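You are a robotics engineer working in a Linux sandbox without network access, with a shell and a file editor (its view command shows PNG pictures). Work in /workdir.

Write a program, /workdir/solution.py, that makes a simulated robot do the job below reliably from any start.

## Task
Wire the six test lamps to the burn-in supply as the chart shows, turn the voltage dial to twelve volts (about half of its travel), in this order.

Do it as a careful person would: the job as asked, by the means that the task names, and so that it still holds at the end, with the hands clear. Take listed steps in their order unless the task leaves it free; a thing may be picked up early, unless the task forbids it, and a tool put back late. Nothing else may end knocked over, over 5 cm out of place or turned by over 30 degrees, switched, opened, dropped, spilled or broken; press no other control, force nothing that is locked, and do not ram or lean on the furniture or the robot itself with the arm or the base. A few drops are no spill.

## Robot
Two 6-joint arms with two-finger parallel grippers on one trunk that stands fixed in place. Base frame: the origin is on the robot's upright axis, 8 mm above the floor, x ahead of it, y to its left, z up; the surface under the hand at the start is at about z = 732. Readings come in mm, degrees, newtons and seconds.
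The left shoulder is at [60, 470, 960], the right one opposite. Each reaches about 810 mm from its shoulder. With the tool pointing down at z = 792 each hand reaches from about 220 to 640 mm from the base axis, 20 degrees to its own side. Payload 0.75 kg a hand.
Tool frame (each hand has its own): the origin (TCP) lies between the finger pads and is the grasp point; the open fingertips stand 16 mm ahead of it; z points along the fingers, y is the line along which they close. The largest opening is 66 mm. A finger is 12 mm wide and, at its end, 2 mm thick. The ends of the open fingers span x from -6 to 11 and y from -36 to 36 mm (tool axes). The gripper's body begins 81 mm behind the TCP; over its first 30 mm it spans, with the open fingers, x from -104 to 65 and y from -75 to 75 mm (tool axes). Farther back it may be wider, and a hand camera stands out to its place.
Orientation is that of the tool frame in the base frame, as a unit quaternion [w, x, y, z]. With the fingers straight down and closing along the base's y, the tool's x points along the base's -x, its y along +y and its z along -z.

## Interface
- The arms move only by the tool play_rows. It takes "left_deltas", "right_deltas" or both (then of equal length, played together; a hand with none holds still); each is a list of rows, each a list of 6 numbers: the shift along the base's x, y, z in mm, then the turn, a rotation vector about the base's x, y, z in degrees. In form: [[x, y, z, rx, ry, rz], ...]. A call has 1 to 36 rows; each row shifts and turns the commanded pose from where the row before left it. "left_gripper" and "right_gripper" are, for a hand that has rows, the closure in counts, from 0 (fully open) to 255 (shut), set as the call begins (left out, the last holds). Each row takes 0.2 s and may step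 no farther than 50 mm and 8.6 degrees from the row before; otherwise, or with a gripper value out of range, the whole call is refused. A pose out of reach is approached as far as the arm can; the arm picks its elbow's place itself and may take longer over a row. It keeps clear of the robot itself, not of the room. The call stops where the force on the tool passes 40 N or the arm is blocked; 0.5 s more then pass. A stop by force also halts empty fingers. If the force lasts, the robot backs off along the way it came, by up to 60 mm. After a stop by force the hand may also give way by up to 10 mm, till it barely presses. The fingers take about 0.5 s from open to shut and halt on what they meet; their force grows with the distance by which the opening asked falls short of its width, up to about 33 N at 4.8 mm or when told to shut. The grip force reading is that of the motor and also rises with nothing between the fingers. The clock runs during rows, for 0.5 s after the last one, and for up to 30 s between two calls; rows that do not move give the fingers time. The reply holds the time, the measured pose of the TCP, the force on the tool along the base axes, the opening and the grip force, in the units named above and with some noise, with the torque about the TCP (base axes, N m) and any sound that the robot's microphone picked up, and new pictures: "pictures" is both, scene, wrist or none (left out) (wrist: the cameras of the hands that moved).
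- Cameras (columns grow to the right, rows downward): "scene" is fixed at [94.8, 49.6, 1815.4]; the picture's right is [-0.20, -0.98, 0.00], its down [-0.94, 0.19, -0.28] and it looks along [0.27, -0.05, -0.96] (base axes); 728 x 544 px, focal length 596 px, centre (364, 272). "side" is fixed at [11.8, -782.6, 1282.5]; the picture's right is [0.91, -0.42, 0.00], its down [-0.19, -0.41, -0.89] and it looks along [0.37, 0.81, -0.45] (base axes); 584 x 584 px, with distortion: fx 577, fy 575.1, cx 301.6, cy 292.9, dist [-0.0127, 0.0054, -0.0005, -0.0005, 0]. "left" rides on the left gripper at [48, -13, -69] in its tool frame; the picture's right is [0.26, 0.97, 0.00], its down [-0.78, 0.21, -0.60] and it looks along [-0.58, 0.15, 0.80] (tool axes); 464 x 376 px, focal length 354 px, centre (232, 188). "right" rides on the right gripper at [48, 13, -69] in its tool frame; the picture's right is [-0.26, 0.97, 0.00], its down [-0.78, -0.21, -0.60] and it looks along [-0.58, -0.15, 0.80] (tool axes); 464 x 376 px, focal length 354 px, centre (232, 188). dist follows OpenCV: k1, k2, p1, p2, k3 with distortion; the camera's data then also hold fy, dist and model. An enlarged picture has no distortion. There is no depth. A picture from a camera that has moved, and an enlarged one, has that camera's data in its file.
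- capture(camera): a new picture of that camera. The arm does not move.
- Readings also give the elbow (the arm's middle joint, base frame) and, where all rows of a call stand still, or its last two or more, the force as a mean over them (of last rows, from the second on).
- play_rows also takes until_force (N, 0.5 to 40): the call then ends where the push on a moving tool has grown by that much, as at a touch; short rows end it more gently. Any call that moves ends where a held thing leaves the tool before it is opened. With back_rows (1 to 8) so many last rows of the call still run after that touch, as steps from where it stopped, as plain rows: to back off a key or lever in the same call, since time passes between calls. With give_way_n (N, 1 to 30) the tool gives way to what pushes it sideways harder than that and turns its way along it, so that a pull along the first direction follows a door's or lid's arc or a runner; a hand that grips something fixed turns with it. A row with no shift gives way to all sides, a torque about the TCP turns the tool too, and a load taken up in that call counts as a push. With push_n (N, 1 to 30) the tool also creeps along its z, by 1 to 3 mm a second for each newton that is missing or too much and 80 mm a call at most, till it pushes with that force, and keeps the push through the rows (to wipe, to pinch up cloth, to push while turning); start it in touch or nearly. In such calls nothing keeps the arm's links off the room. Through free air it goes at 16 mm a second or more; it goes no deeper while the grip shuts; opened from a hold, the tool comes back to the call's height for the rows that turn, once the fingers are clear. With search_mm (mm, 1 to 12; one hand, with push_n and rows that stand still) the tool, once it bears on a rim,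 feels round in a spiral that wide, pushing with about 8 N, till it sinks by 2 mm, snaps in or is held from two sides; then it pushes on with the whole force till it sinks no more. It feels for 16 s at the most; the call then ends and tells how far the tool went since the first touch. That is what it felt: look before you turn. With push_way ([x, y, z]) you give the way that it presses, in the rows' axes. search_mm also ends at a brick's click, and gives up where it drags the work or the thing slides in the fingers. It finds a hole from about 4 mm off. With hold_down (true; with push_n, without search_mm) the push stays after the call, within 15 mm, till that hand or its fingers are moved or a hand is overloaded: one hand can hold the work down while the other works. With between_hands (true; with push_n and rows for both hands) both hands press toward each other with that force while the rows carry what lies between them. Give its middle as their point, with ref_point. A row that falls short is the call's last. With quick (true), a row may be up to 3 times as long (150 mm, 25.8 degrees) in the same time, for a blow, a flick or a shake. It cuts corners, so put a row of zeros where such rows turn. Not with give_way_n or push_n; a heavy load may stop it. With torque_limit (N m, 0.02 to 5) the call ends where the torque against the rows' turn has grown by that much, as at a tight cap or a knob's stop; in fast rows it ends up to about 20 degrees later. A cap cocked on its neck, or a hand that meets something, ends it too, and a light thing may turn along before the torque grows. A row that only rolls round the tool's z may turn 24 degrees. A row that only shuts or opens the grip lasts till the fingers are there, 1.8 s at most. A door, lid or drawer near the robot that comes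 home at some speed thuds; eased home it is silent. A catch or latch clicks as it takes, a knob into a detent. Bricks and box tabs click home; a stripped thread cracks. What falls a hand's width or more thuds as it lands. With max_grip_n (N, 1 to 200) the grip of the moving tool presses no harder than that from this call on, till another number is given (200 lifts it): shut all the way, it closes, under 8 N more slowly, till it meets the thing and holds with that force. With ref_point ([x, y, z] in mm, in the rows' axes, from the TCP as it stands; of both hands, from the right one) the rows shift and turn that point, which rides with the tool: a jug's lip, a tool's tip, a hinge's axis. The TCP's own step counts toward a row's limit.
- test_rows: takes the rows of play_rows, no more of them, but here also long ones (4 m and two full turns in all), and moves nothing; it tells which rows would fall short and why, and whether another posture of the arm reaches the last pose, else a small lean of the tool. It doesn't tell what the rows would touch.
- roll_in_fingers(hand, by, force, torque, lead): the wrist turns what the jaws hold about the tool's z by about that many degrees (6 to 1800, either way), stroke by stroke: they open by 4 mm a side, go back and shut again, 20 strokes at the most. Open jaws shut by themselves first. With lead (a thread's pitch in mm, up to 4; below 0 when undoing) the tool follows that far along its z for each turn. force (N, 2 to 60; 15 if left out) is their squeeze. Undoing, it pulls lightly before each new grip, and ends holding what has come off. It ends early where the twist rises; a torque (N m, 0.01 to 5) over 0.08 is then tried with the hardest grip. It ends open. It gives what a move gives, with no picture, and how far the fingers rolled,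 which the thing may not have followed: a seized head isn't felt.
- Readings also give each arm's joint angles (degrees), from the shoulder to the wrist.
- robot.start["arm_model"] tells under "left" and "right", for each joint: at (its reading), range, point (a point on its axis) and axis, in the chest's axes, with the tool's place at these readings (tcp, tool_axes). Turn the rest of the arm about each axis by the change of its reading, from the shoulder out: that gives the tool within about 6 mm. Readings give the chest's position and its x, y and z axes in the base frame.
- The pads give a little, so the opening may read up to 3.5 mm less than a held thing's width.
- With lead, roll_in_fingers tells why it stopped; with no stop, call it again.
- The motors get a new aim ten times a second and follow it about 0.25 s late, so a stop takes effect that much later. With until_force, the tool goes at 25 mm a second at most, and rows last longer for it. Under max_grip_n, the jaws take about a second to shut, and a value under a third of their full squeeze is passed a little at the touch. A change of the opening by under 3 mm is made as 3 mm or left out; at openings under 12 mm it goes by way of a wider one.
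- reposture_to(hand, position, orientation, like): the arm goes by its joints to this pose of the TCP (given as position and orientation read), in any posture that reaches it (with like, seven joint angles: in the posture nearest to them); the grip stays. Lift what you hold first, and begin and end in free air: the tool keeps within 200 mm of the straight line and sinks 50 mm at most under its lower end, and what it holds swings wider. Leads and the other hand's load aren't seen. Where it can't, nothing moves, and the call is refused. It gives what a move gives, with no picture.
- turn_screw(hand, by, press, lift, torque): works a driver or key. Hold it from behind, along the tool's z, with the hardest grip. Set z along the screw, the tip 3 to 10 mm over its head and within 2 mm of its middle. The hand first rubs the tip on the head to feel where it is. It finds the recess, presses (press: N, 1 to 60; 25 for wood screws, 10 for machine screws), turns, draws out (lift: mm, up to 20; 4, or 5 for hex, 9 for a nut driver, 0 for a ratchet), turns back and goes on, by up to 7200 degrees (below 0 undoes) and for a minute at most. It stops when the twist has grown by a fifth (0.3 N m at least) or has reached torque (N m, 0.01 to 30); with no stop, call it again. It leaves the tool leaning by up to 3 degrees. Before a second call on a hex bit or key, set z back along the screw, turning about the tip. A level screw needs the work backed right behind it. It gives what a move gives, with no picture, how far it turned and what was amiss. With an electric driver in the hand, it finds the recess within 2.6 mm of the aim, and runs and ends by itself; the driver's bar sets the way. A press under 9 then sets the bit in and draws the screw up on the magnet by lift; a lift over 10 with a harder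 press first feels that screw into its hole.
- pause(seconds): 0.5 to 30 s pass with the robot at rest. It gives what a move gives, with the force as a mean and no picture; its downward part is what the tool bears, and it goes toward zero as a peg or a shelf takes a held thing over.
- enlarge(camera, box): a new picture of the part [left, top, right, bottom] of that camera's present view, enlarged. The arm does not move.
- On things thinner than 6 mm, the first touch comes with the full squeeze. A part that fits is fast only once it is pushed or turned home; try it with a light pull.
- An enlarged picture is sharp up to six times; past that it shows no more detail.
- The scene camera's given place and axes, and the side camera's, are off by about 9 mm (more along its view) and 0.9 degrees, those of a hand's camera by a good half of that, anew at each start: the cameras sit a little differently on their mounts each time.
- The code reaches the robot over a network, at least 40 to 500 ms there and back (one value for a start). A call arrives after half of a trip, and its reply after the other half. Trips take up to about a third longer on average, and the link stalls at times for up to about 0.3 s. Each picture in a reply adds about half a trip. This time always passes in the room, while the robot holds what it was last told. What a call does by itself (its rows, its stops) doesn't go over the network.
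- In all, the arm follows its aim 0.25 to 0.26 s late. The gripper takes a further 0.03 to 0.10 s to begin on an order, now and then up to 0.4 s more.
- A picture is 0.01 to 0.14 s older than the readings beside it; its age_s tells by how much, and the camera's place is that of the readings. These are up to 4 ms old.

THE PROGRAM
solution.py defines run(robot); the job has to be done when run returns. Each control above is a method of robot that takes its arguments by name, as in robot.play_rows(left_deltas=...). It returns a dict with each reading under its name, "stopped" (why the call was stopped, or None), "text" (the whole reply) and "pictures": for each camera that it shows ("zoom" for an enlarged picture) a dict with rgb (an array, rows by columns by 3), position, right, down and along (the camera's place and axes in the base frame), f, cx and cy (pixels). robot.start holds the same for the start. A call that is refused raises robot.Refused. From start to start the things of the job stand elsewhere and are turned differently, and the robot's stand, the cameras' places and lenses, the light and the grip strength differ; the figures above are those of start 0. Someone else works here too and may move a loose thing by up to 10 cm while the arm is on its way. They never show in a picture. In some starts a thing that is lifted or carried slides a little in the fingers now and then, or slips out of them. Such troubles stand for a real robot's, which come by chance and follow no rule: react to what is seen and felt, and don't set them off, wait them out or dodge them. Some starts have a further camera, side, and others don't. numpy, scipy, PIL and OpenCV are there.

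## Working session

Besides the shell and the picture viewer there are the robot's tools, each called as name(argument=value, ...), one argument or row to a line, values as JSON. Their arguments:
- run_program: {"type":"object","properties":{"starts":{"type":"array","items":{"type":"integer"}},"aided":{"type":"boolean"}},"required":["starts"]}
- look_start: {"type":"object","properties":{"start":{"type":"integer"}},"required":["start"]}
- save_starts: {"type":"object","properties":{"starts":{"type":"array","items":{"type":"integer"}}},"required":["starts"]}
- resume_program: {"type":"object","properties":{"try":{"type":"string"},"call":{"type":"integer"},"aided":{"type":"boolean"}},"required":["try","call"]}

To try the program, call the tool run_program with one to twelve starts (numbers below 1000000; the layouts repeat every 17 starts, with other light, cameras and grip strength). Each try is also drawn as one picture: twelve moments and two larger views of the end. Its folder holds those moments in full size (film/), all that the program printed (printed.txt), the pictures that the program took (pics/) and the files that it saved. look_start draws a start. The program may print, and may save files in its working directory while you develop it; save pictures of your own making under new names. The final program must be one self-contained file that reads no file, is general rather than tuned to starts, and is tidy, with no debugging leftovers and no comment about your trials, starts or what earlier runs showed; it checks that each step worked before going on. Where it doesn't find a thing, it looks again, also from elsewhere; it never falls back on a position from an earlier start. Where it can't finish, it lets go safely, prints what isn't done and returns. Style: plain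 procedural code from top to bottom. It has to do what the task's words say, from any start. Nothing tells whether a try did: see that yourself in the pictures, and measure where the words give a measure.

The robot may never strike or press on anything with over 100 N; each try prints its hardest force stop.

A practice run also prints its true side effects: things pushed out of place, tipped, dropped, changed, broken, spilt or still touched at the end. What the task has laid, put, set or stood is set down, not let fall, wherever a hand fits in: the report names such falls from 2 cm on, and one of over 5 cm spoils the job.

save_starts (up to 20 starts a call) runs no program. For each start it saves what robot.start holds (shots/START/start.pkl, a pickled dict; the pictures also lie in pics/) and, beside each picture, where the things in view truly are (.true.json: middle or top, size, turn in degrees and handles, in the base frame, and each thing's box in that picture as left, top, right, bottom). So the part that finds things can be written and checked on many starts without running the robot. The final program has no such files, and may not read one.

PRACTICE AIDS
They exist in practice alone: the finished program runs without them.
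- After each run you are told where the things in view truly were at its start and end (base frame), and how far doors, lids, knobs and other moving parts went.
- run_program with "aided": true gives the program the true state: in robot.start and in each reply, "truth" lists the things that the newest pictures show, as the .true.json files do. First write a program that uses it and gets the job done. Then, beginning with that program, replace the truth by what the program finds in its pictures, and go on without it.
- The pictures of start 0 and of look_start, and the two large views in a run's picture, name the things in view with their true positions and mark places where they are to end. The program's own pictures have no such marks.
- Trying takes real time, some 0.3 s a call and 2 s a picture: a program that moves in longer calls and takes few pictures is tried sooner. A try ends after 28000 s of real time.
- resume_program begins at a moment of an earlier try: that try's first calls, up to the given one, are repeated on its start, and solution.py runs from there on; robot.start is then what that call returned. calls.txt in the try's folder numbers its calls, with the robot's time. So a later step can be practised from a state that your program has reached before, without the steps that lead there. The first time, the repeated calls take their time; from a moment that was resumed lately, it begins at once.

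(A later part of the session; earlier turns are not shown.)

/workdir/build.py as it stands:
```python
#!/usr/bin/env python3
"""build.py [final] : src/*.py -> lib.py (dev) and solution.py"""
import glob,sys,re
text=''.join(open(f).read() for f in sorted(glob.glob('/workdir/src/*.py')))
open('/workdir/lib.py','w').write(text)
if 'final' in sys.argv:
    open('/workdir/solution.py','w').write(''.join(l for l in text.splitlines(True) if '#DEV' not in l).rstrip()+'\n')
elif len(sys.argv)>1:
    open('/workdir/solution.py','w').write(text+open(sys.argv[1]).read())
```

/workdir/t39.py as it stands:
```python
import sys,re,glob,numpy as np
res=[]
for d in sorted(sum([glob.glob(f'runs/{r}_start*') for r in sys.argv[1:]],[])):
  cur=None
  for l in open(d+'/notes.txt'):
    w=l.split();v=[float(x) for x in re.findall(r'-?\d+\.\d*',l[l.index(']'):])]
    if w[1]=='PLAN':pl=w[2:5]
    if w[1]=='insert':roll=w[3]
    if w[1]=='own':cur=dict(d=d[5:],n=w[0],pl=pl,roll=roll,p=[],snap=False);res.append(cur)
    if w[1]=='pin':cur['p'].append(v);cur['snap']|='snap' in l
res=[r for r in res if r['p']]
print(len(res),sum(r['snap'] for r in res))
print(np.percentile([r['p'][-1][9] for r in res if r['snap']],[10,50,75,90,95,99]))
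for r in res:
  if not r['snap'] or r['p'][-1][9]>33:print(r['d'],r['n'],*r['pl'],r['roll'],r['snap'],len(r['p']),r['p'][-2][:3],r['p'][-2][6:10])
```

run_program(
  starts=[158,175,192,209,112,114,115,118,119,120,178,195],
)

```text
start 158: the program ran to its end; ended at 1348 s after 690 calls; force stops 0; side effects: none; picture: runs/037_start158/film.png
truly, at the start (base frame, mm): red lead middle [328.0, 138.0, 737.0]; red plug middle [336.0, 390.0, 740.0], turned -47.0 degrees; red plug middle [315.0, -113.0, 740.0], turned -102.0 degrees; yellow lead middle [222.0, 18.0, 736.0]; yellow plug middle [259.0, 267.0, 740.0], turned -72.0 degrees; blue lead middle [399.0, 24.0, 736.0]; blue plug middle [426.0, 271.0, 740.0], turned -68.0 degrees; blue plug middle [366.0, -220.0, 740.0], turned -128.0 degrees; white lead middle [267.0, -32.0, 736.0]; white plug middle [289.0, 219.0, 740.0], turned -89.0 degrees; white plug middle [244.0, -283.0, 740.0], turned -56.0 degrees; green lead middle [388.0, 75.0, 737.0]; green plug middle [412.0, 324.0, 740.0], turned -113.0 degrees; green plug middle [403.0, -172.0, 740.0], turned -57.0 degrees; black lead middle [313.0, 42.0, 737.0]; black plug middle [308.0, 291.0, 740.0], turned -19.0 degrees
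truly, at the end (base frame, mm): red lead middle [343.0, 270.0, 755.0]; red plug middle [460.0, 423.0, 779.0], turned 84.0 degrees; red plug middle [427.0, 98.0, 778.0], turned 84.0 degrees; yellow lead middle [331.0, 183.0, 752.0]; yellow plug middle [451.0, 328.0, 779.0], turned 84.0 degrees; yellow plug middle [417.0, 14.0, 779.0], turned 76.0 degrees; blue lead middle [307.0, 196.0, 755.0]; blue plug middle [441.0, 234.0, 779.0], turned -75.0 degrees; blue plug middle [431.0, 139.0, 778.0], turned 111.0 degrees; white lead middle [287.0, -44.0, 755.0]; white plug middle [421.0, 56.0, 779.0], turned 25.0 degrees; white plug middle [398.0, -164.0, 779.0], turned 71.0 degrees; green lead middle [273.0, -157.0, 753.0]; green plug middle [408.0, -69.0, 778.0], turned 0.0 degrees; green plug middle [389.0, -258.0, 779.0], turned -65.0 degrees; black lead middle [294.0, -182.0, 753.0]
165423CDEFBA 1 click
The six lamps are wired as the chart shows, and the dial stands at twelve volts.

start 175: the program ran to its end; ended at 1655 s after 738 calls; force stops 0; side effects: none; picture: runs/037_start175/film.png
truly, at the start (base frame, mm): red lead middle [328.0, 138.0, 740.0]; red plug middle [336.0, 390.0, 743.0], turned -47.0 degrees; red plug middle [315.0, -113.0, 743.0], turned -102.0 degrees; yellow lead middle [222.0, 18.0, 740.0]; yellow plug middle [259.0, 267.0, 743.0], turned -72.0 degrees; yellow plug middle [184.0, -231.0, 743.0], turned -65.0 degrees; blue lead middle [399.0, 24.0, 740.0]; blue plug middle [426.0, 271.0, 743.0], turned -68.0 degrees; blue plug middle [366.0, -220.0, 743.0], turned -128.0 degrees; white lead middle [267.0, -32.0, 740.0]; white plug middle [289.0, 219.0, 743.0], turned -89.0 degrees; white plug middle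 [244.0, -283.0, 743.0], turned -56.0 degrees; green lead middle [388.0, 75.0, 740.0]; green plug middle [412.0, 324.0, 743.0], turned -113.0 degrees; green plug middle [403.0, -172.0, 743.0], turned -57.0 degrees; black lead middle [313.0, 42.0, 740.0]
truly, at the end (base frame, mm): red lead middle [342.0, 271.0, 756.0]; red plug middle [460.0, 423.0, 782.0], turned 163.0 degrees; red plug middle [426.0, 98.0, 781.0], turned -176.0 degrees; yellow lead middle [329.0, 182.0, 756.0]; yellow plug middle [451.0, 328.0, 782.0], turned 86.0 degrees; yellow plug middle [417.0, 14.0, 782.0], turned 151.0 degrees; blue lead middle [307.0, 193.0, 758.0]; blue plug middle [441.0, 234.0, 782.0], turned -139.0 degrees; blue plug middle [431.0, 140.0, 782.0], turned -26.0 degrees; white lead middle [289.0, -40.0, 759.0]; white plug middle [422.0, 56.0, 782.0], turned -46.0 degrees; white plug middle [399.0, -164.0, 782.0], turned 121.0 degrees; green lead middle [273.0, -157.0, 758.0]; green plug middle [409.0, -69.0, 782.0], turned -96.0 degrees; green plug middle [388.0, -258.0, 782.0], turned -96.0 degrees; black lead middle [295.0, -181.0, 757.0]
165243CDEFBA 1 click
The six lamps are wired as the chart shows, and the dial stands at twelve volts.

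start 192: the program ran to its end; ended at 1953 s after 876 calls; force stops 0; side effects: none; picture: runs/037_start192/film.png
truly, at the start (base frame, mm): red lead middle [328.0, 138.0, 735.0]; red plug middle [336.0, 390.0, 738.0], turned -47.0 degrees; red plug middle [315.0, -113.0, 738.0], turned -102.0 degrees; yellow lead middle [222.0, 18.0, 734.0]; yellow plug middle [259.0, 267.0, 738.0], turned -72.0 degrees; yellow plug middle [184.0, -231.0, 738.0], turned -65.0 degrees; blue lead middle [399.0, 24.0, 734.0]; blue plug middle [426.0, 271.0, 738.0], turned -68.0 degrees; blue plug middle [366.0, -220.0, 738.0], turned -128.0 degrees; white lead middle [267.0, -32.0, 734.0]; white plug middle [289.0, 219.0, 738.0], turned -89.0 degrees; white plug middle [244.0, -283.0, 738.0], turned -56.0 degrees; green lead middle [388.0, 75.0, 735.0]; green plug middle [412.0, 324.0, 738.0], turned -113.0 degrees; green plug middle [403.0, -172.0, 738.0], turned -57.0 degrees; black lead middle [313.0, 42.0, 735.0]
truly, at the end (base frame, mm): red lead middle [345.0, 276.0, 752.0]; red plug middle [461.0, 423.0, 776.0], turned 84.0 degrees; red plug middle [427.0, 98.0, 776.0], turned 84.0 degrees; yellow lead middle [330.0, 177.0, 753.0]; yellow plug middle [450.0, 328.0, 777.0], turned 87.0 degrees; yellow plug middle [417.0, 15.0, 776.0], turned 134.0 degrees; blue lead middle [348.0, 257.0, 754.0]; blue plug middle [441.0, 234.0, 777.0], turned 125.0 degrees; blue plug middle [431.0, 140.0, 776.0], turned 133.0 degrees; white lead middle [288.0, -43.0, 753.0]; white plug middle [422.0, 56.0, 777.0], turned -146.0 degrees; white plug middle [398.0, -164.0, 777.0], turned 63.0 degrees; green lead middle [274.0, -158.0, 752.0]; green plug middle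 [409.0, -69.0, 777.0], turned -87.0 degrees; green plug middle [389.0, -258.0, 777.0], turned 154.0 degrees; black lead middle [295.0, -182.0, 752.0]
654231DEFCBA 2 click
The six lamps are wired as the chart shows, and the dial stands at twelve volts.

start 209: the program ran to its end; ended at 1455 s after 700 calls; force stops 0; side effects: none; picture: runs/037_start209/film.png
truly, at the start (base frame, mm): red lead middle [372.0, 84.0, 751.0]; red plug middle [380.0, 335.0, 754.0], turned -47.0 degrees; red plug middle [359.0, -168.0, 754.0], turned -102.0 degrees; yellow lead middle [266.0, -37.0, 750.0]; yellow plug middle [303.0, 212.0, 754.0], turned -72.0 degrees; yellow plug middle [229.0, -286.0, 754.0], turned -65.0 degrees; blue lead middle [443.0, -30.0, 750.0]; blue plug middle [470.0, 216.0, 754.0], turned -68.0 degrees; blue plug middle [411.0, -275.0, 754.0], turned -128.0 degrees; white lead middle [311.0, -87.0, 750.0]; white plug middle [334.0, 164.0, 754.0], turned -89.0 degrees; white plug middle [288.0, -338.0, 754.0], turned -56.0 degrees; green lead middle [433.0, 20.0, 751.0]; green plug middle [456.0, 269.0, 754.0], turned -113.0 degrees; green plug middle [448.0, -227.0, 754.0], turned -57.0 degrees; black lead middle [357.0, -13.0, 751.0]
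truly, at the end (base frame, mm): red lead middle [388.0, 216.0, 768.0]; red plug middle [506.0, 368.0, 793.0], turned 84.0 degrees; red plug middle [471.0, 43.0, 793.0], turned 84.0 degrees; yellow lead middle [376.0, 128.0, 766.0]; yellow plug middle [495.0, 274.0, 793.0], turned -167.0 degrees; yellow plug middle [461.0, -40.0, 793.0], turned 85.0 degrees; blue lead middle [351.0, 140.0, 769.0]; blue plug middle [485.0, 179.0, 793.0], turned -65.0 degrees; blue plug middle [474.0, 85.0, 793.0], turned -151.0 degrees; white lead middle [333.0, -97.0, 768.0]; white plug middle [467.0, 1.0, 793.0], turned 83.0 degrees; white plug middle [442.0, -219.0, 793.0], turned -109.0 degrees; green lead middle [318.0, -214.0, 768.0]; green plug middle [453.0, -124.0, 793.0], turned -36.0 degrees; green plug middle [432.0, -313.0, 793.0], turned 83.0 degrees; black lead middle [339.0, -237.0, 768.0]
165243CDEFBA 1 click
The six lamps are wired as the chart shows, and the dial stands at twelve volts.

start 112: the program ran to its end; ended at 1354 s after 637 calls; force stops 1, the hardest at 40 N; side effects: none; picture: runs/037_start112/film.png
truly, at the start (base frame, mm): red lead middle [436.0, 204.0, 751.0]; red plug middle [480.0, 451.0, 755.0], turned -101.0 degrees; red plug middle [393.0, -43.0, 755.0], turned -77.0 degrees; yellow lead middle [317.0, -48.0, 752.0]; yellow plug middle [288.0, 202.0, 755.0], turned 6.0 degrees; yellow plug middle [350.0, -296.0, 755.0], turned -100.0 degrees; blue lead middle [447.0, 60.0, 751.0]; blue plug middle [472.0, 311.0, 755.0], turned -175.0 degrees; blue plug middle [423.0, -190.0, 755.0], turned -82.0 degrees; white lead middle [337.0, 163.0, 752.0]; white plug middle [352.0, 414.0, 755.0], turned 84.0 degrees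; white plug middle [339.0, -88.0, 755.0], turned -81.0 degrees; green lead middle [448.0, 170.0, 753.0]; green plug middle [434.0, 414.0, 755.0], turned -19.0 degrees; green plug middle [411.0, -60.0, 755.0], turned -133.0 degrees; black lead middle [331.0, 45.0, 751.0]
truly, at the end (base frame, mm): red lead middle [393.0, 325.0, 767.0]; red plug middle [497.0, 490.0, 793.0], turned 0.0 degrees; red plug middle [491.0, 163.0, 793.0], turned 113.0 degrees; yellow lead middle [388.0, 240.0, 767.0]; yellow plug middle [495.0, 395.0, 793.0], turned -46.0 degrees; yellow plug middle [490.0, 79.0, 793.0], turned -167.0 degrees; blue lead middle [363.0, 249.0, 769.0]; blue plug middle [494.0, 300.0, 794.0], turned -134.0 degrees; blue plug middle [491.0, 205.0, 793.0], turned -162.0 degrees; white lead middle [366.0, 11.0, 769.0]; white plug middle [490.0, 121.0, 793.0], turned -14.0 degrees; white plug middle [486.0, -100.0, 794.0], turned -40.0 degrees; green lead middle [361.0, -104.0, 768.0]; green plug middle [488.0, -5.0, 793.0], turned 84.0 degrees; green plug middle [483.0, -195.0, 793.0], turned -147.0 degrees; black lead middle [384.0, -126.0, 768.0]
654123DECFBA 0 click
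The six lamps are wired as the chart shows, and the dial stands at twelve volts.

start 114: the program ran to its end; ended at 1161 s after 640 calls; force stops 0; side effects: none; picture: runs/037_start114/film.png
truly, at the start (base frame, mm): red lead middle [424.0, 152.0, 737.0]; red plug middle [364.0, 396.0, 740.0], turned -174.0 degrees; red plug middle [494.0, -87.0, 742.0], turned 20.0 degrees; yellow lead middle [311.0, -5.0, 736.0]; yellow plug middle [301.0, 247.0, 740.0], turned -61.0 degrees; yellow plug middle [321.0, -256.0, 740.0], turned -54.0 degrees; blue lead middle [472.0, -59.0, 736.0]; blue plug middle [446.0, 188.0, 740.0], turned 119.0 degrees; blue plug middle [472.0, -308.0, 740.0], turned 165.0 degrees; white lead middle [398.0, -79.0, 737.0]; white plug middle [393.0, 160.0, 740.0], turned -130.0 degrees; white plug middle [380.0, -323.0, 740.0], turned -114.0 degrees; green lead middle [476.0, 11.0, 738.0]; green plug middle [475.0, 262.0, 740.0], turned 39.0 degrees; green plug middle [481.0, -240.0, 740.0], turned -89.0 degrees; black lead middle [380.0, 40.0, 736.0]
truly, at the end (base frame, mm): red lead middle [385.0, 247.0, 753.0]; red plug middle [476.0, 417.0, 779.0], turned 96.0 degrees; red plug middle [498.0, 91.0, 778.0], turned -178.0 degrees; yellow lead middle [389.0, 154.0, 754.0]; yellow plug middle [483.0, 322.0, 779.0], turned -173.0 degrees; yellow plug middle [504.0, 7.0, 778.0], turned 94.0 degrees; blue lead middle [366.0, 191.0, 755.0]; blue plug middle [488.0, 227.0, 779.0], turned 50.0 degrees; blue plug middle [496.0, 132.0, 779.0], turned 118.0 degrees; white lead middle [387.0, -72.0, 754.0]; white plug middle [501.0, 48.0, 778.0], turned 92.0 degrees; white plug middle [516.0, -172.0, 779.0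], turned -101.0 degrees; green lead middle [392.0, -189.0, 752.0]; green plug middle [510.0, -77.0, 778.0], turned 16.0 degrees; green plug middle [522.0, -267.0, 778.0], turned -159.0 degrees; black lead middle [416.0, -208.0, 752.0]
126543CDEBFA 0 click
The six lamps are wired as the chart shows, and the dial stands at twelve volts.

start 115: the program ran to its end; ended at 1515 s after 664 calls; force stops 0; side effects: none; picture: runs/037_start115/film.png
truly, at the start (base frame, mm): red lead middle [449.0, 172.0, 742.0]; red plug middle [426.0, 422.0, 745.0], turned -177.0 degrees; red plug middle [460.0, -79.0, 746.0], turned -84.0 degrees; yellow lead middle [354.0, 31.0, 741.0]; yellow plug middle [347.0, 283.0, 745.0], turned -62.0 degrees; yellow plug middle [360.0, -220.0, 745.0], turned -55.0 degrees; blue lead middle [534.0, 49.0, 742.0]; blue plug middle [518.0, 300.0, 745.0], turned 87.0 degrees; blue plug middle [552.0, -202.0, 745.0], turned 111.0 degrees; white lead middle [423.0, -120.0, 741.0]; white plug middle [403.0, 131.0, 745.0], turned -80.0 degrees; white plug middle [443.0, -371.0, 745.0], turned -46.0 degrees; green lead middle [494.0, -31.0, 741.0]; green plug middle [493.0, 221.0, 745.0], turned -80.0 degrees; green plug middle [496.0, -282.0, 745.0], turned 77.0 degrees; black lead middle [458.0, 48.0, 743.0]
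truly, at the end (base frame, mm): red lead middle [431.0, 272.0, 757.0]; red plug middle [522.0, 442.0, 783.0], turned 2.0 degrees; red plug middle [542.0, 116.0, 784.0], turned 166.0 degrees; yellow lead middle [432.0, 179.0, 762.0]; yellow plug middle [527.0, 347.0, 784.0], turned 61.0 degrees; yellow plug middle [548.0, 32.0, 783.0], turned 98.0 degrees; blue lead middle [417.0, 232.0, 758.0]; blue plug middle [534.0, 253.0, 784.0], turned -8.0 degrees; blue plug middle [541.0, 158.0, 784.0], turned -170.0 degrees; white lead middle [432.0, -47.0, 760.0]; white plug middle [547.0, 74.0, 784.0], turned -85.0 degrees; white plug middle [561.0, -147.0, 784.0], turned -83.0 degrees; green lead middle [436.0, -163.0, 758.0]; green plug middle [554.0, -52.0, 783.0], turned 88.0 degrees; green plug middle [567.0, -242.0, 784.0], turned -32.0 degrees; black lead middle [461.0, -182.0, 758.0]
126543CDEBAF 0 click
The six lamps are wired as the chart shows, and the dial stands at twelve volts.

start 118: the program ran to its end; ended at 1771 s after 784 calls; force stops 0; side effects: none; picture: runs/037_start118/film.png
truly, at the start (base frame, mm): red lead middle [417.0, 72.0, 743.0]; red plug middle [404.0, 317.0, 746.0], turned -129.0 degrees; red plug middle [419.0, -174.0, 746.0], turned -95.0 degrees; yellow lead middle [371.0, -91.0, 742.0]; yellow plug middle [316.0, 153.0, 746.0], turned 73.0 degrees; yellow plug middle [411.0, -338.0, 746.0], turned -65.0 degrees; blue lead middle [473.0, 59.0, 742.0]; blue plug middle [464.0, 311.0, 746.0], turned -71.0 degrees; blue plug middle [482.0, -193.0, 746.0], turned -73.0 degrees; white lead middle [335.0, -9.0, 743.0]; white plug middle [330.0, 242.0, 746.0], turned 11.0 degrees; white plug middle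 [346.0, -259.0, 746.0], turned -105.0 degrees; green lead middle [441.0, 69.0, 742.0]; green plug middle [432.0, 320.0, 746.0], turned -68.0 degrees; green plug middle [449.0, -183.0, 746.0], turned -52.0 degrees; black lead middle [417.0, -24.0, 742.0]
truly, at the end (base frame, mm): red lead middle [394.0, 251.0, 758.0]; red plug middle [490.0, 420.0, 784.0], turned -19.0 degrees; red plug middle [501.0, 93.0, 784.0], turned 154.0 degrees; yellow lead middle [392.0, 161.0, 765.0]; yellow plug middle [493.0, 325.0, 785.0], turned -95.0 degrees; yellow plug middle [503.0, 9.0, 784.0], turned 97.0 degrees; blue lead middle [378.0, 215.0, 759.0]; blue plug middle [496.0, 230.0, 784.0], turned -31.0 degrees; blue plug middle [499.0, 135.0, 784.0], turned -153.0 degrees; white lead middle [384.0, -66.0, 759.0]; white plug middle [502.0, 51.0, 784.0], turned 91.0 degrees; white plug middle [509.0, -170.0, 785.0], turned -42.0 degrees; green lead middle [414.0, -222.0, 766.0]; green plug middle [506.0, -75.0, 785.0], turned 91.0 degrees; green plug middle [512.0, -265.0, 785.0], turned 163.0 degrees; black lead middle [410.0, -199.0, 758.0]
123564CBDAEF 0 click
The six lamps are wired as the chart shows, and the dial stands at twelve volts.

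start 119: the program ran to its end; ended at 1099 s after 621 calls; force stops 0; side effects: none; picture: runs/037_start119/film.png
truly, at the start (base frame, mm): red lead middle [380.0, 93.0, 752.0]; red plug middle [390.0, 344.0, 756.0], turned -97.0 degrees; red plug middle [370.0, -158.0, 756.0], turned -35.0 degrees; yellow lead middle [326.0, -150.0, 753.0]; yellow plug middle [281.0, 96.0, 756.0], turned -5.0 degrees; yellow plug middle [369.0, -397.0, 756.0], turned -101.0 degrees; blue lead middle [432.0, -40.0, 752.0]; blue plug middle [436.0, 212.0, 756.0], turned -75.0 degrees; blue plug middle [426.0, -292.0, 756.0], turned -77.0 degrees; white lead middle [310.0, -115.0, 755.0]; white plug middle [319.0, 133.0, 757.0], turned -84.0 degrees; white plug middle [281.0, -363.0, 756.0], turned 175.0 degrees; green lead middle [335.0, -19.0, 752.0]; green plug middle [284.0, 228.0, 756.0], turned -10.0 degrees; green plug middle [380.0, -266.0, 756.0], turned -48.0 degrees; black lead middle [337.0, -43.0, 753.0]
truly, at the end (base frame, mm): red lead middle [363.0, 200.0, 769.0]; red plug middle [467.0, 362.0, 795.0], turned 88.0 degrees; red plug middle [461.0, 35.0, 795.0], turned 94.0 degrees; yellow lead middle [357.0, 108.0, 770.0]; yellow plug middle [464.0, 267.0, 795.0], turned -144.0 degrees; yellow plug middle [460.0, -49.0, 794.0], turned -157.0 degrees; blue lead middle [338.0, 141.0, 771.0]; blue plug middle [463.0, 172.0, 795.0], turned -76.0 degrees; blue plug middle [462.0, 77.0, 795.0], turned -114.0 degrees; white lead middle [358.0, -155.0, 769.0]; white plug middle [460.0, -7.0, 794.0], turned 86.0 degrees; white plug middle [457.0, -228.0, 795.0], turned -91.0 degrees; green lead middle [334.0, -203.0, 771.0]; green plug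 middle [459.0, -133.0, 795.0], turned -47.0 degrees; green plug middle [454.0, -323.0, 795.0], turned -162.0 degrees; black lead middle [354.0, -254.0, 770.0]
612354CBAEDF 0 click
The six lamps are wired as the chart shows, and the dial stands at twelve volts.

start 120: the program ran to its end; ended at 1322 s after 635 calls; force stops 0; side effects: none; picture: runs/037_start120/film.png
truly, at the start (base frame, mm): red lead middle [411.0, 175.0, 744.0]; red plug middle [389.0, 425.0, 747.0], turned -81.0 degrees; red plug middle [435.0, -76.0, 748.0], turned -88.0 degrees; yellow lead middle [259.0, 11.0, 743.0]; yellow plug middle [258.0, 263.0, 747.0], turned -63.0 degrees; yellow plug middle [260.0, -241.0, 747.0], turned -56.0 degrees; blue lead middle [426.0, 22.0, 744.0]; blue plug middle [423.0, 272.0, 747.0], turned -83.0 degrees; blue plug middle [418.0, -229.0, 747.0], turned -80.0 degrees; white lead middle [302.0, -93.0, 743.0]; white plug middle [292.0, 158.0, 747.0], turned -82.0 degrees; white plug middle [311.0, -345.0, 747.0], turned -49.0 degrees; green lead middle [403.0, 112.0, 746.0]; green plug middle [447.0, 342.0, 747.0], turned -31.0 degrees; green plug middle [390.0, -111.0, 747.0], turned -77.0 degrees; black lead middle [347.0, -34.0, 743.0]
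truly, at the end (base frame, mm): red lead middle [358.0, 271.0, 760.0]; red plug middle [465.0, 433.0, 786.0], turned -156.0 degrees; red plug middle [454.0, 107.0, 786.0], turned 92.0 degrees; yellow lead middle [350.0, 182.0, 764.0]; yellow plug middle [462.0, 338.0, 786.0], turned -91.0 degrees; yellow plug middle [450.0, 23.0, 785.0], turned 143.0 degrees; blue lead middle [341.0, 239.0, 761.0]; blue plug middle [458.0, 244.0, 785.0], turned -19.0 degrees; blue plug middle [455.0, 148.0, 786.0], turned -151.0 degrees; white lead middle [326.0, -44.0, 762.0]; white plug middle [452.0, 64.0, 786.0], turned -27.0 degrees; white plug middle [445.0, -156.0, 786.0], turned -87.0 degrees; green lead middle [320.0, -159.0, 761.0]; green plug middle [448.0, -61.0, 786.0], turned -7.0 degrees; green plug middle [442.0, -251.0, 786.0], turned -97.0 degrees; black lead middle [342.0, -181.0, 760.0]
654123DECBFA 0 click
The six lamps are wired as the chart shows, and the dial stands at twelve volts.

start 178: the program ran to its end; ended at 1566 s after 691 calls; force stops 0; side effects: none; picture: runs/037_start178/film.png
truly, at the start (base frame, mm): red lead middle [351.0, 123.0, 754.0]; red plug middle [324.0, 371.0, 756.0], turned -123.0 degrees; red plug middle [375.0, -126.0, 769.0], turned 2.0 degrees; yellow lead middle [234.0, 23.0, 752.0]; yellow plug middle [229.0, 275.0, 756.0], turned -62.0 degrees; yellow plug middle [240.0, -229.0, 756.0], turned -55.0 degrees; blue lead middle [418.0, 50.0, 752.0]; blue plug middle [420.0, 302.0, 756.0], turned -74.0 degrees; blue plug middle [415.0, -202.0, 756.0], turned -76.0 degrees; white lead middle [271.0, 50.0, 752.0]; white plug middle [283.0, -202.0, 756.0], turned -48.0 degrees; green lead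 middle [370.0, 135.0, 752.0]; green plug middle [373.0, 387.0, 756.0], turned -90.0 degrees; green plug middle [367.0, -117.0, 756.0], turned 10.0 degrees; black lead middle [351.0, -18.0, 754.0]; black plug middle [302.0, 215.0, 756.0], turned -60.0 degrees
truly, at the end (base frame, mm): red lead middle [330.0, 299.0, 770.0]; red plug middle [428.0, 471.0, 794.0], turned -88.0 degrees; red plug middle [435.0, 144.0, 794.0], turned 165.0 degrees; yellow lead middle [330.0, 216.0, 768.0]; yellow plug middle [430.0, 376.0, 794.0], turned 92.0 degrees; yellow plug middle [437.0, 60.0, 794.0], turned -160.0 degrees; blue lead middle [304.0, 225.0, 770.0]; blue plug middle [433.0, 281.0, 794.0], turned -26.0 degrees; blue plug middle [434.0, 186.0, 794.0], turned -127.0 degrees; white lead middle [316.0, -13.0, 770.0]; white plug middle [436.0, 102.0, 794.0], turned -7.0 degrees; white plug middle [441.0, -119.0, 794.0], turned -149.0 degrees; green lead middle [316.0, -129.0, 769.0]; green plug middle [438.0, -24.0, 794.0], turned 88.0 degrees; green plug middle [442.0, -214.0, 794.0], turned -138.0 degrees; black lead middle [340.0, -149.0, 768.0]
612543DEFCBA 0 click
The six lamps are wired as the chart shows, and the dial stands at twelve volts.

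start 195: the program ran to its end; ended at 1603 s after 728 calls; force stops 0; side effects: none; picture: runs/037_start195/film.png
truly, at the start (base frame, mm): red lead middle [351.0, 123.0, 741.0]; red plug middle [324.0, 371.0, 742.0], turned -123.0 degrees; red plug middle [375.0, -126.0, 755.0], turned 2.0 degrees; yellow lead middle [234.0, 23.0, 738.0]; yellow plug middle [229.0, 275.0, 742.0], turned -62.0 degrees; yellow plug middle [240.0, -229.0, 742.0], turned -55.0 degrees; blue lead middle [418.0, 50.0, 738.0]; blue plug middle [420.0, 302.0, 742.0], turned -74.0 degrees; blue plug middle [415.0, -202.0, 742.0], turned -76.0 degrees; white lead middle [271.0, 50.0, 738.0]; white plug middle [258.0, 301.0, 742.0], turned -81.0 degrees; white plug middle [283.0, -202.0, 742.0], turned -48.0 degrees; green lead middle [370.0, 135.0, 738.0]; green plug middle [373.0, 387.0, 742.0], turned -90.0 degrees; green plug middle [367.0, -117.0, 742.0], turned 10.0 degrees; black lead middle [351.0, -18.0, 740.0]
truly, at the end (base frame, mm): red lead middle [330.0, 306.0, 761.0]; red plug middle [429.0, 471.0, 781.0], turned 91.0 degrees; red plug middle [434.0, 144.0, 780.0], turned 90.0 degrees; yellow lead middle [329.0, 214.0, 755.0]; yellow plug middle [431.0, 376.0, 780.0], turned 91.0 degrees; yellow plug middle [437.0, 60.0, 780.0], turned 149.0 degrees; blue lead middle [305.0, 234.0, 754.0]; blue plug middle [432.0, 281.0, 780.0], turned 86.0 degrees; blue plug middle [434.0, 186.0, 780.0], turned 159.0 degrees; white lead middle [316.0, -14.0, 755.0]; white plug middle [436.0, 102.0, 780.0], turned -3.0 degrees; white plug middle [441.0, -119.0, 780.0], turned 178.0 degrees; green lead middle [316.0, -129.0, 755.0]; green plug middle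 [439.0, -24.0, 780.0], turned 86.0 degrees; green plug middle [443.0, -214.0, 780.0], turned -112.0 degrees; black lead middle [339.0, -150.0, 755.0]
651234CDEFBA 0 click
The six lamps are wired as the chart shows, and the dial stands at twelve volts.
```

```bash
cd /workdir && grep -E "leant|thud|slip|left the" runs/037*/texts.txt runs/033*/texts.txt | cut -c1-160; grep -E "FAILED|gave up|stray|UNSEATED|LOOSE|REFUSED|traced|cable" runs/037*/notes.txt | cut -c1-150; python t39.py 033 037; for s in 192 118; do grep -E "PLAN" runs/037_start$s/notes.txt | awk '{printf "%s%s%s%s ", $1,$3,$4,($0~/draw/?"d":($0~/None/?"":"*"))}'; echo; done
```

```text
runs/033_start158/texts.txt:[211] ['heard: thud, thud']
runs/037_start192/notes.txt:[518] FAILED pick
runs/037_start192/notes.txt:[530] PLAN blue 1 left [-120.2 89. 4. -94.8] tilt 10.00 [-4.2 0. -4.4] roll 0 [-105. 180. 6.5 -60. ] cable
runs/037_start209/notes.txt:[139] PLAN green E right [ -27. -119. 4. -71.6] tilt 15.00 [-3.9 0. -4. ] roll 21 [-145. -340. 6.5 -60. ] cable
289 286
[11.935  17.495  21.51   25.     27.     31.4545]
033_start141 [325] black 5 right 0 False 12 [1.5, -4.5, -5.3] [-25.0, -5.0, 0.0, 18.6]
033_start167 [280] green 6 right 16 True 17 [9.1, -0.9, 0.5] [-39.0, -9.0, -2.0, 32.75]
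037_start112 [220] black 5 left -16 True 18 [9.4, -0.6, 0.6] [-28.0, -10.0, -1.0, 38.61]
037_start175 [436] white 3 left 0 False 11 [0.1, 1.7, -3.4] [-16.0, -1.0, -5.0, 19.52]
037_start175 [672] red A left 0 False 11 [0.1, -0.1, -1.2] [-17.0, 2.0, -4.0, 18.98]
[33]whiteDd [56]yellowBd [79]blackFd [106]redAd [132]whiteDd [159]blueCd [185]blackFd [213]blackFd [240]blueCd [267]yellowBd [295]redAd [322]greenEd [349]green6 [388]black5 [432]yellow4 [470]red2 [510]blue1 [530]blue1* [551]white3 [593]blue1 [635]whiteD [673]greenE [712]blackF [748]blueC [782]yellowB [816]redA 
[33]whiteDd [55]redAd [82]blueCd [108]greenEd [134]yellowBd [160]greenEd [187]greenEd [215]blackFd [241]whiteDd [268]blackFd [295]blue1 [334]red2 [378]white3 [416]black5 [454]green6 [493]yellow4 [533]blueC [573]yellowB [612]whiteD [654]redA [691]greenE [729]blackF 
```

```bash
cd /workdir && python build.py final && python lint.py | head -4 && cmp solution.py final_037.py && grep -n -E "DEV|note\(|keep\(|open\(|pickle|hooks|sys\b" solution.py; tail -24 solution.py
```

```text
unused top {'run'}
UNDEFINED top name
unused attrs {None}
1935 lines; long [] triple blank 0
    return False


# ---------------------------------------------------------------- the job

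def run(robot):
    """Takes the steps in order, each only if the one before it is seen to have worked."""
    job = make_job(robot)
    steps = [(locate_rig, "finding the supply"), (read_chart, "reading the chart"),
             (wire_lamps, "wiring the lamps"), (set_dial, "setting the dial to twelve volts"),
             (wire_lamps, "making sure that the lamps are still wired")]
    try:
        while steps and steps[0][0](job):
            steps.pop(0)
    except robot.Refused as refusal:
        print("A move was refused:", refusal)
        for arm in job.arms:
            let_go(job, arm)
    park(job, job.arms)
    if steps:
        print("Not done:", ", ".join(words for _, words in steps))
        print("Sockets without their plug:", " ".join(name for name in SOCKET_Y if name not in job.wired) or "none")
    else:
        print("The six lamps are wired as the chart shows, and the dial stands at twelve volts.")
```

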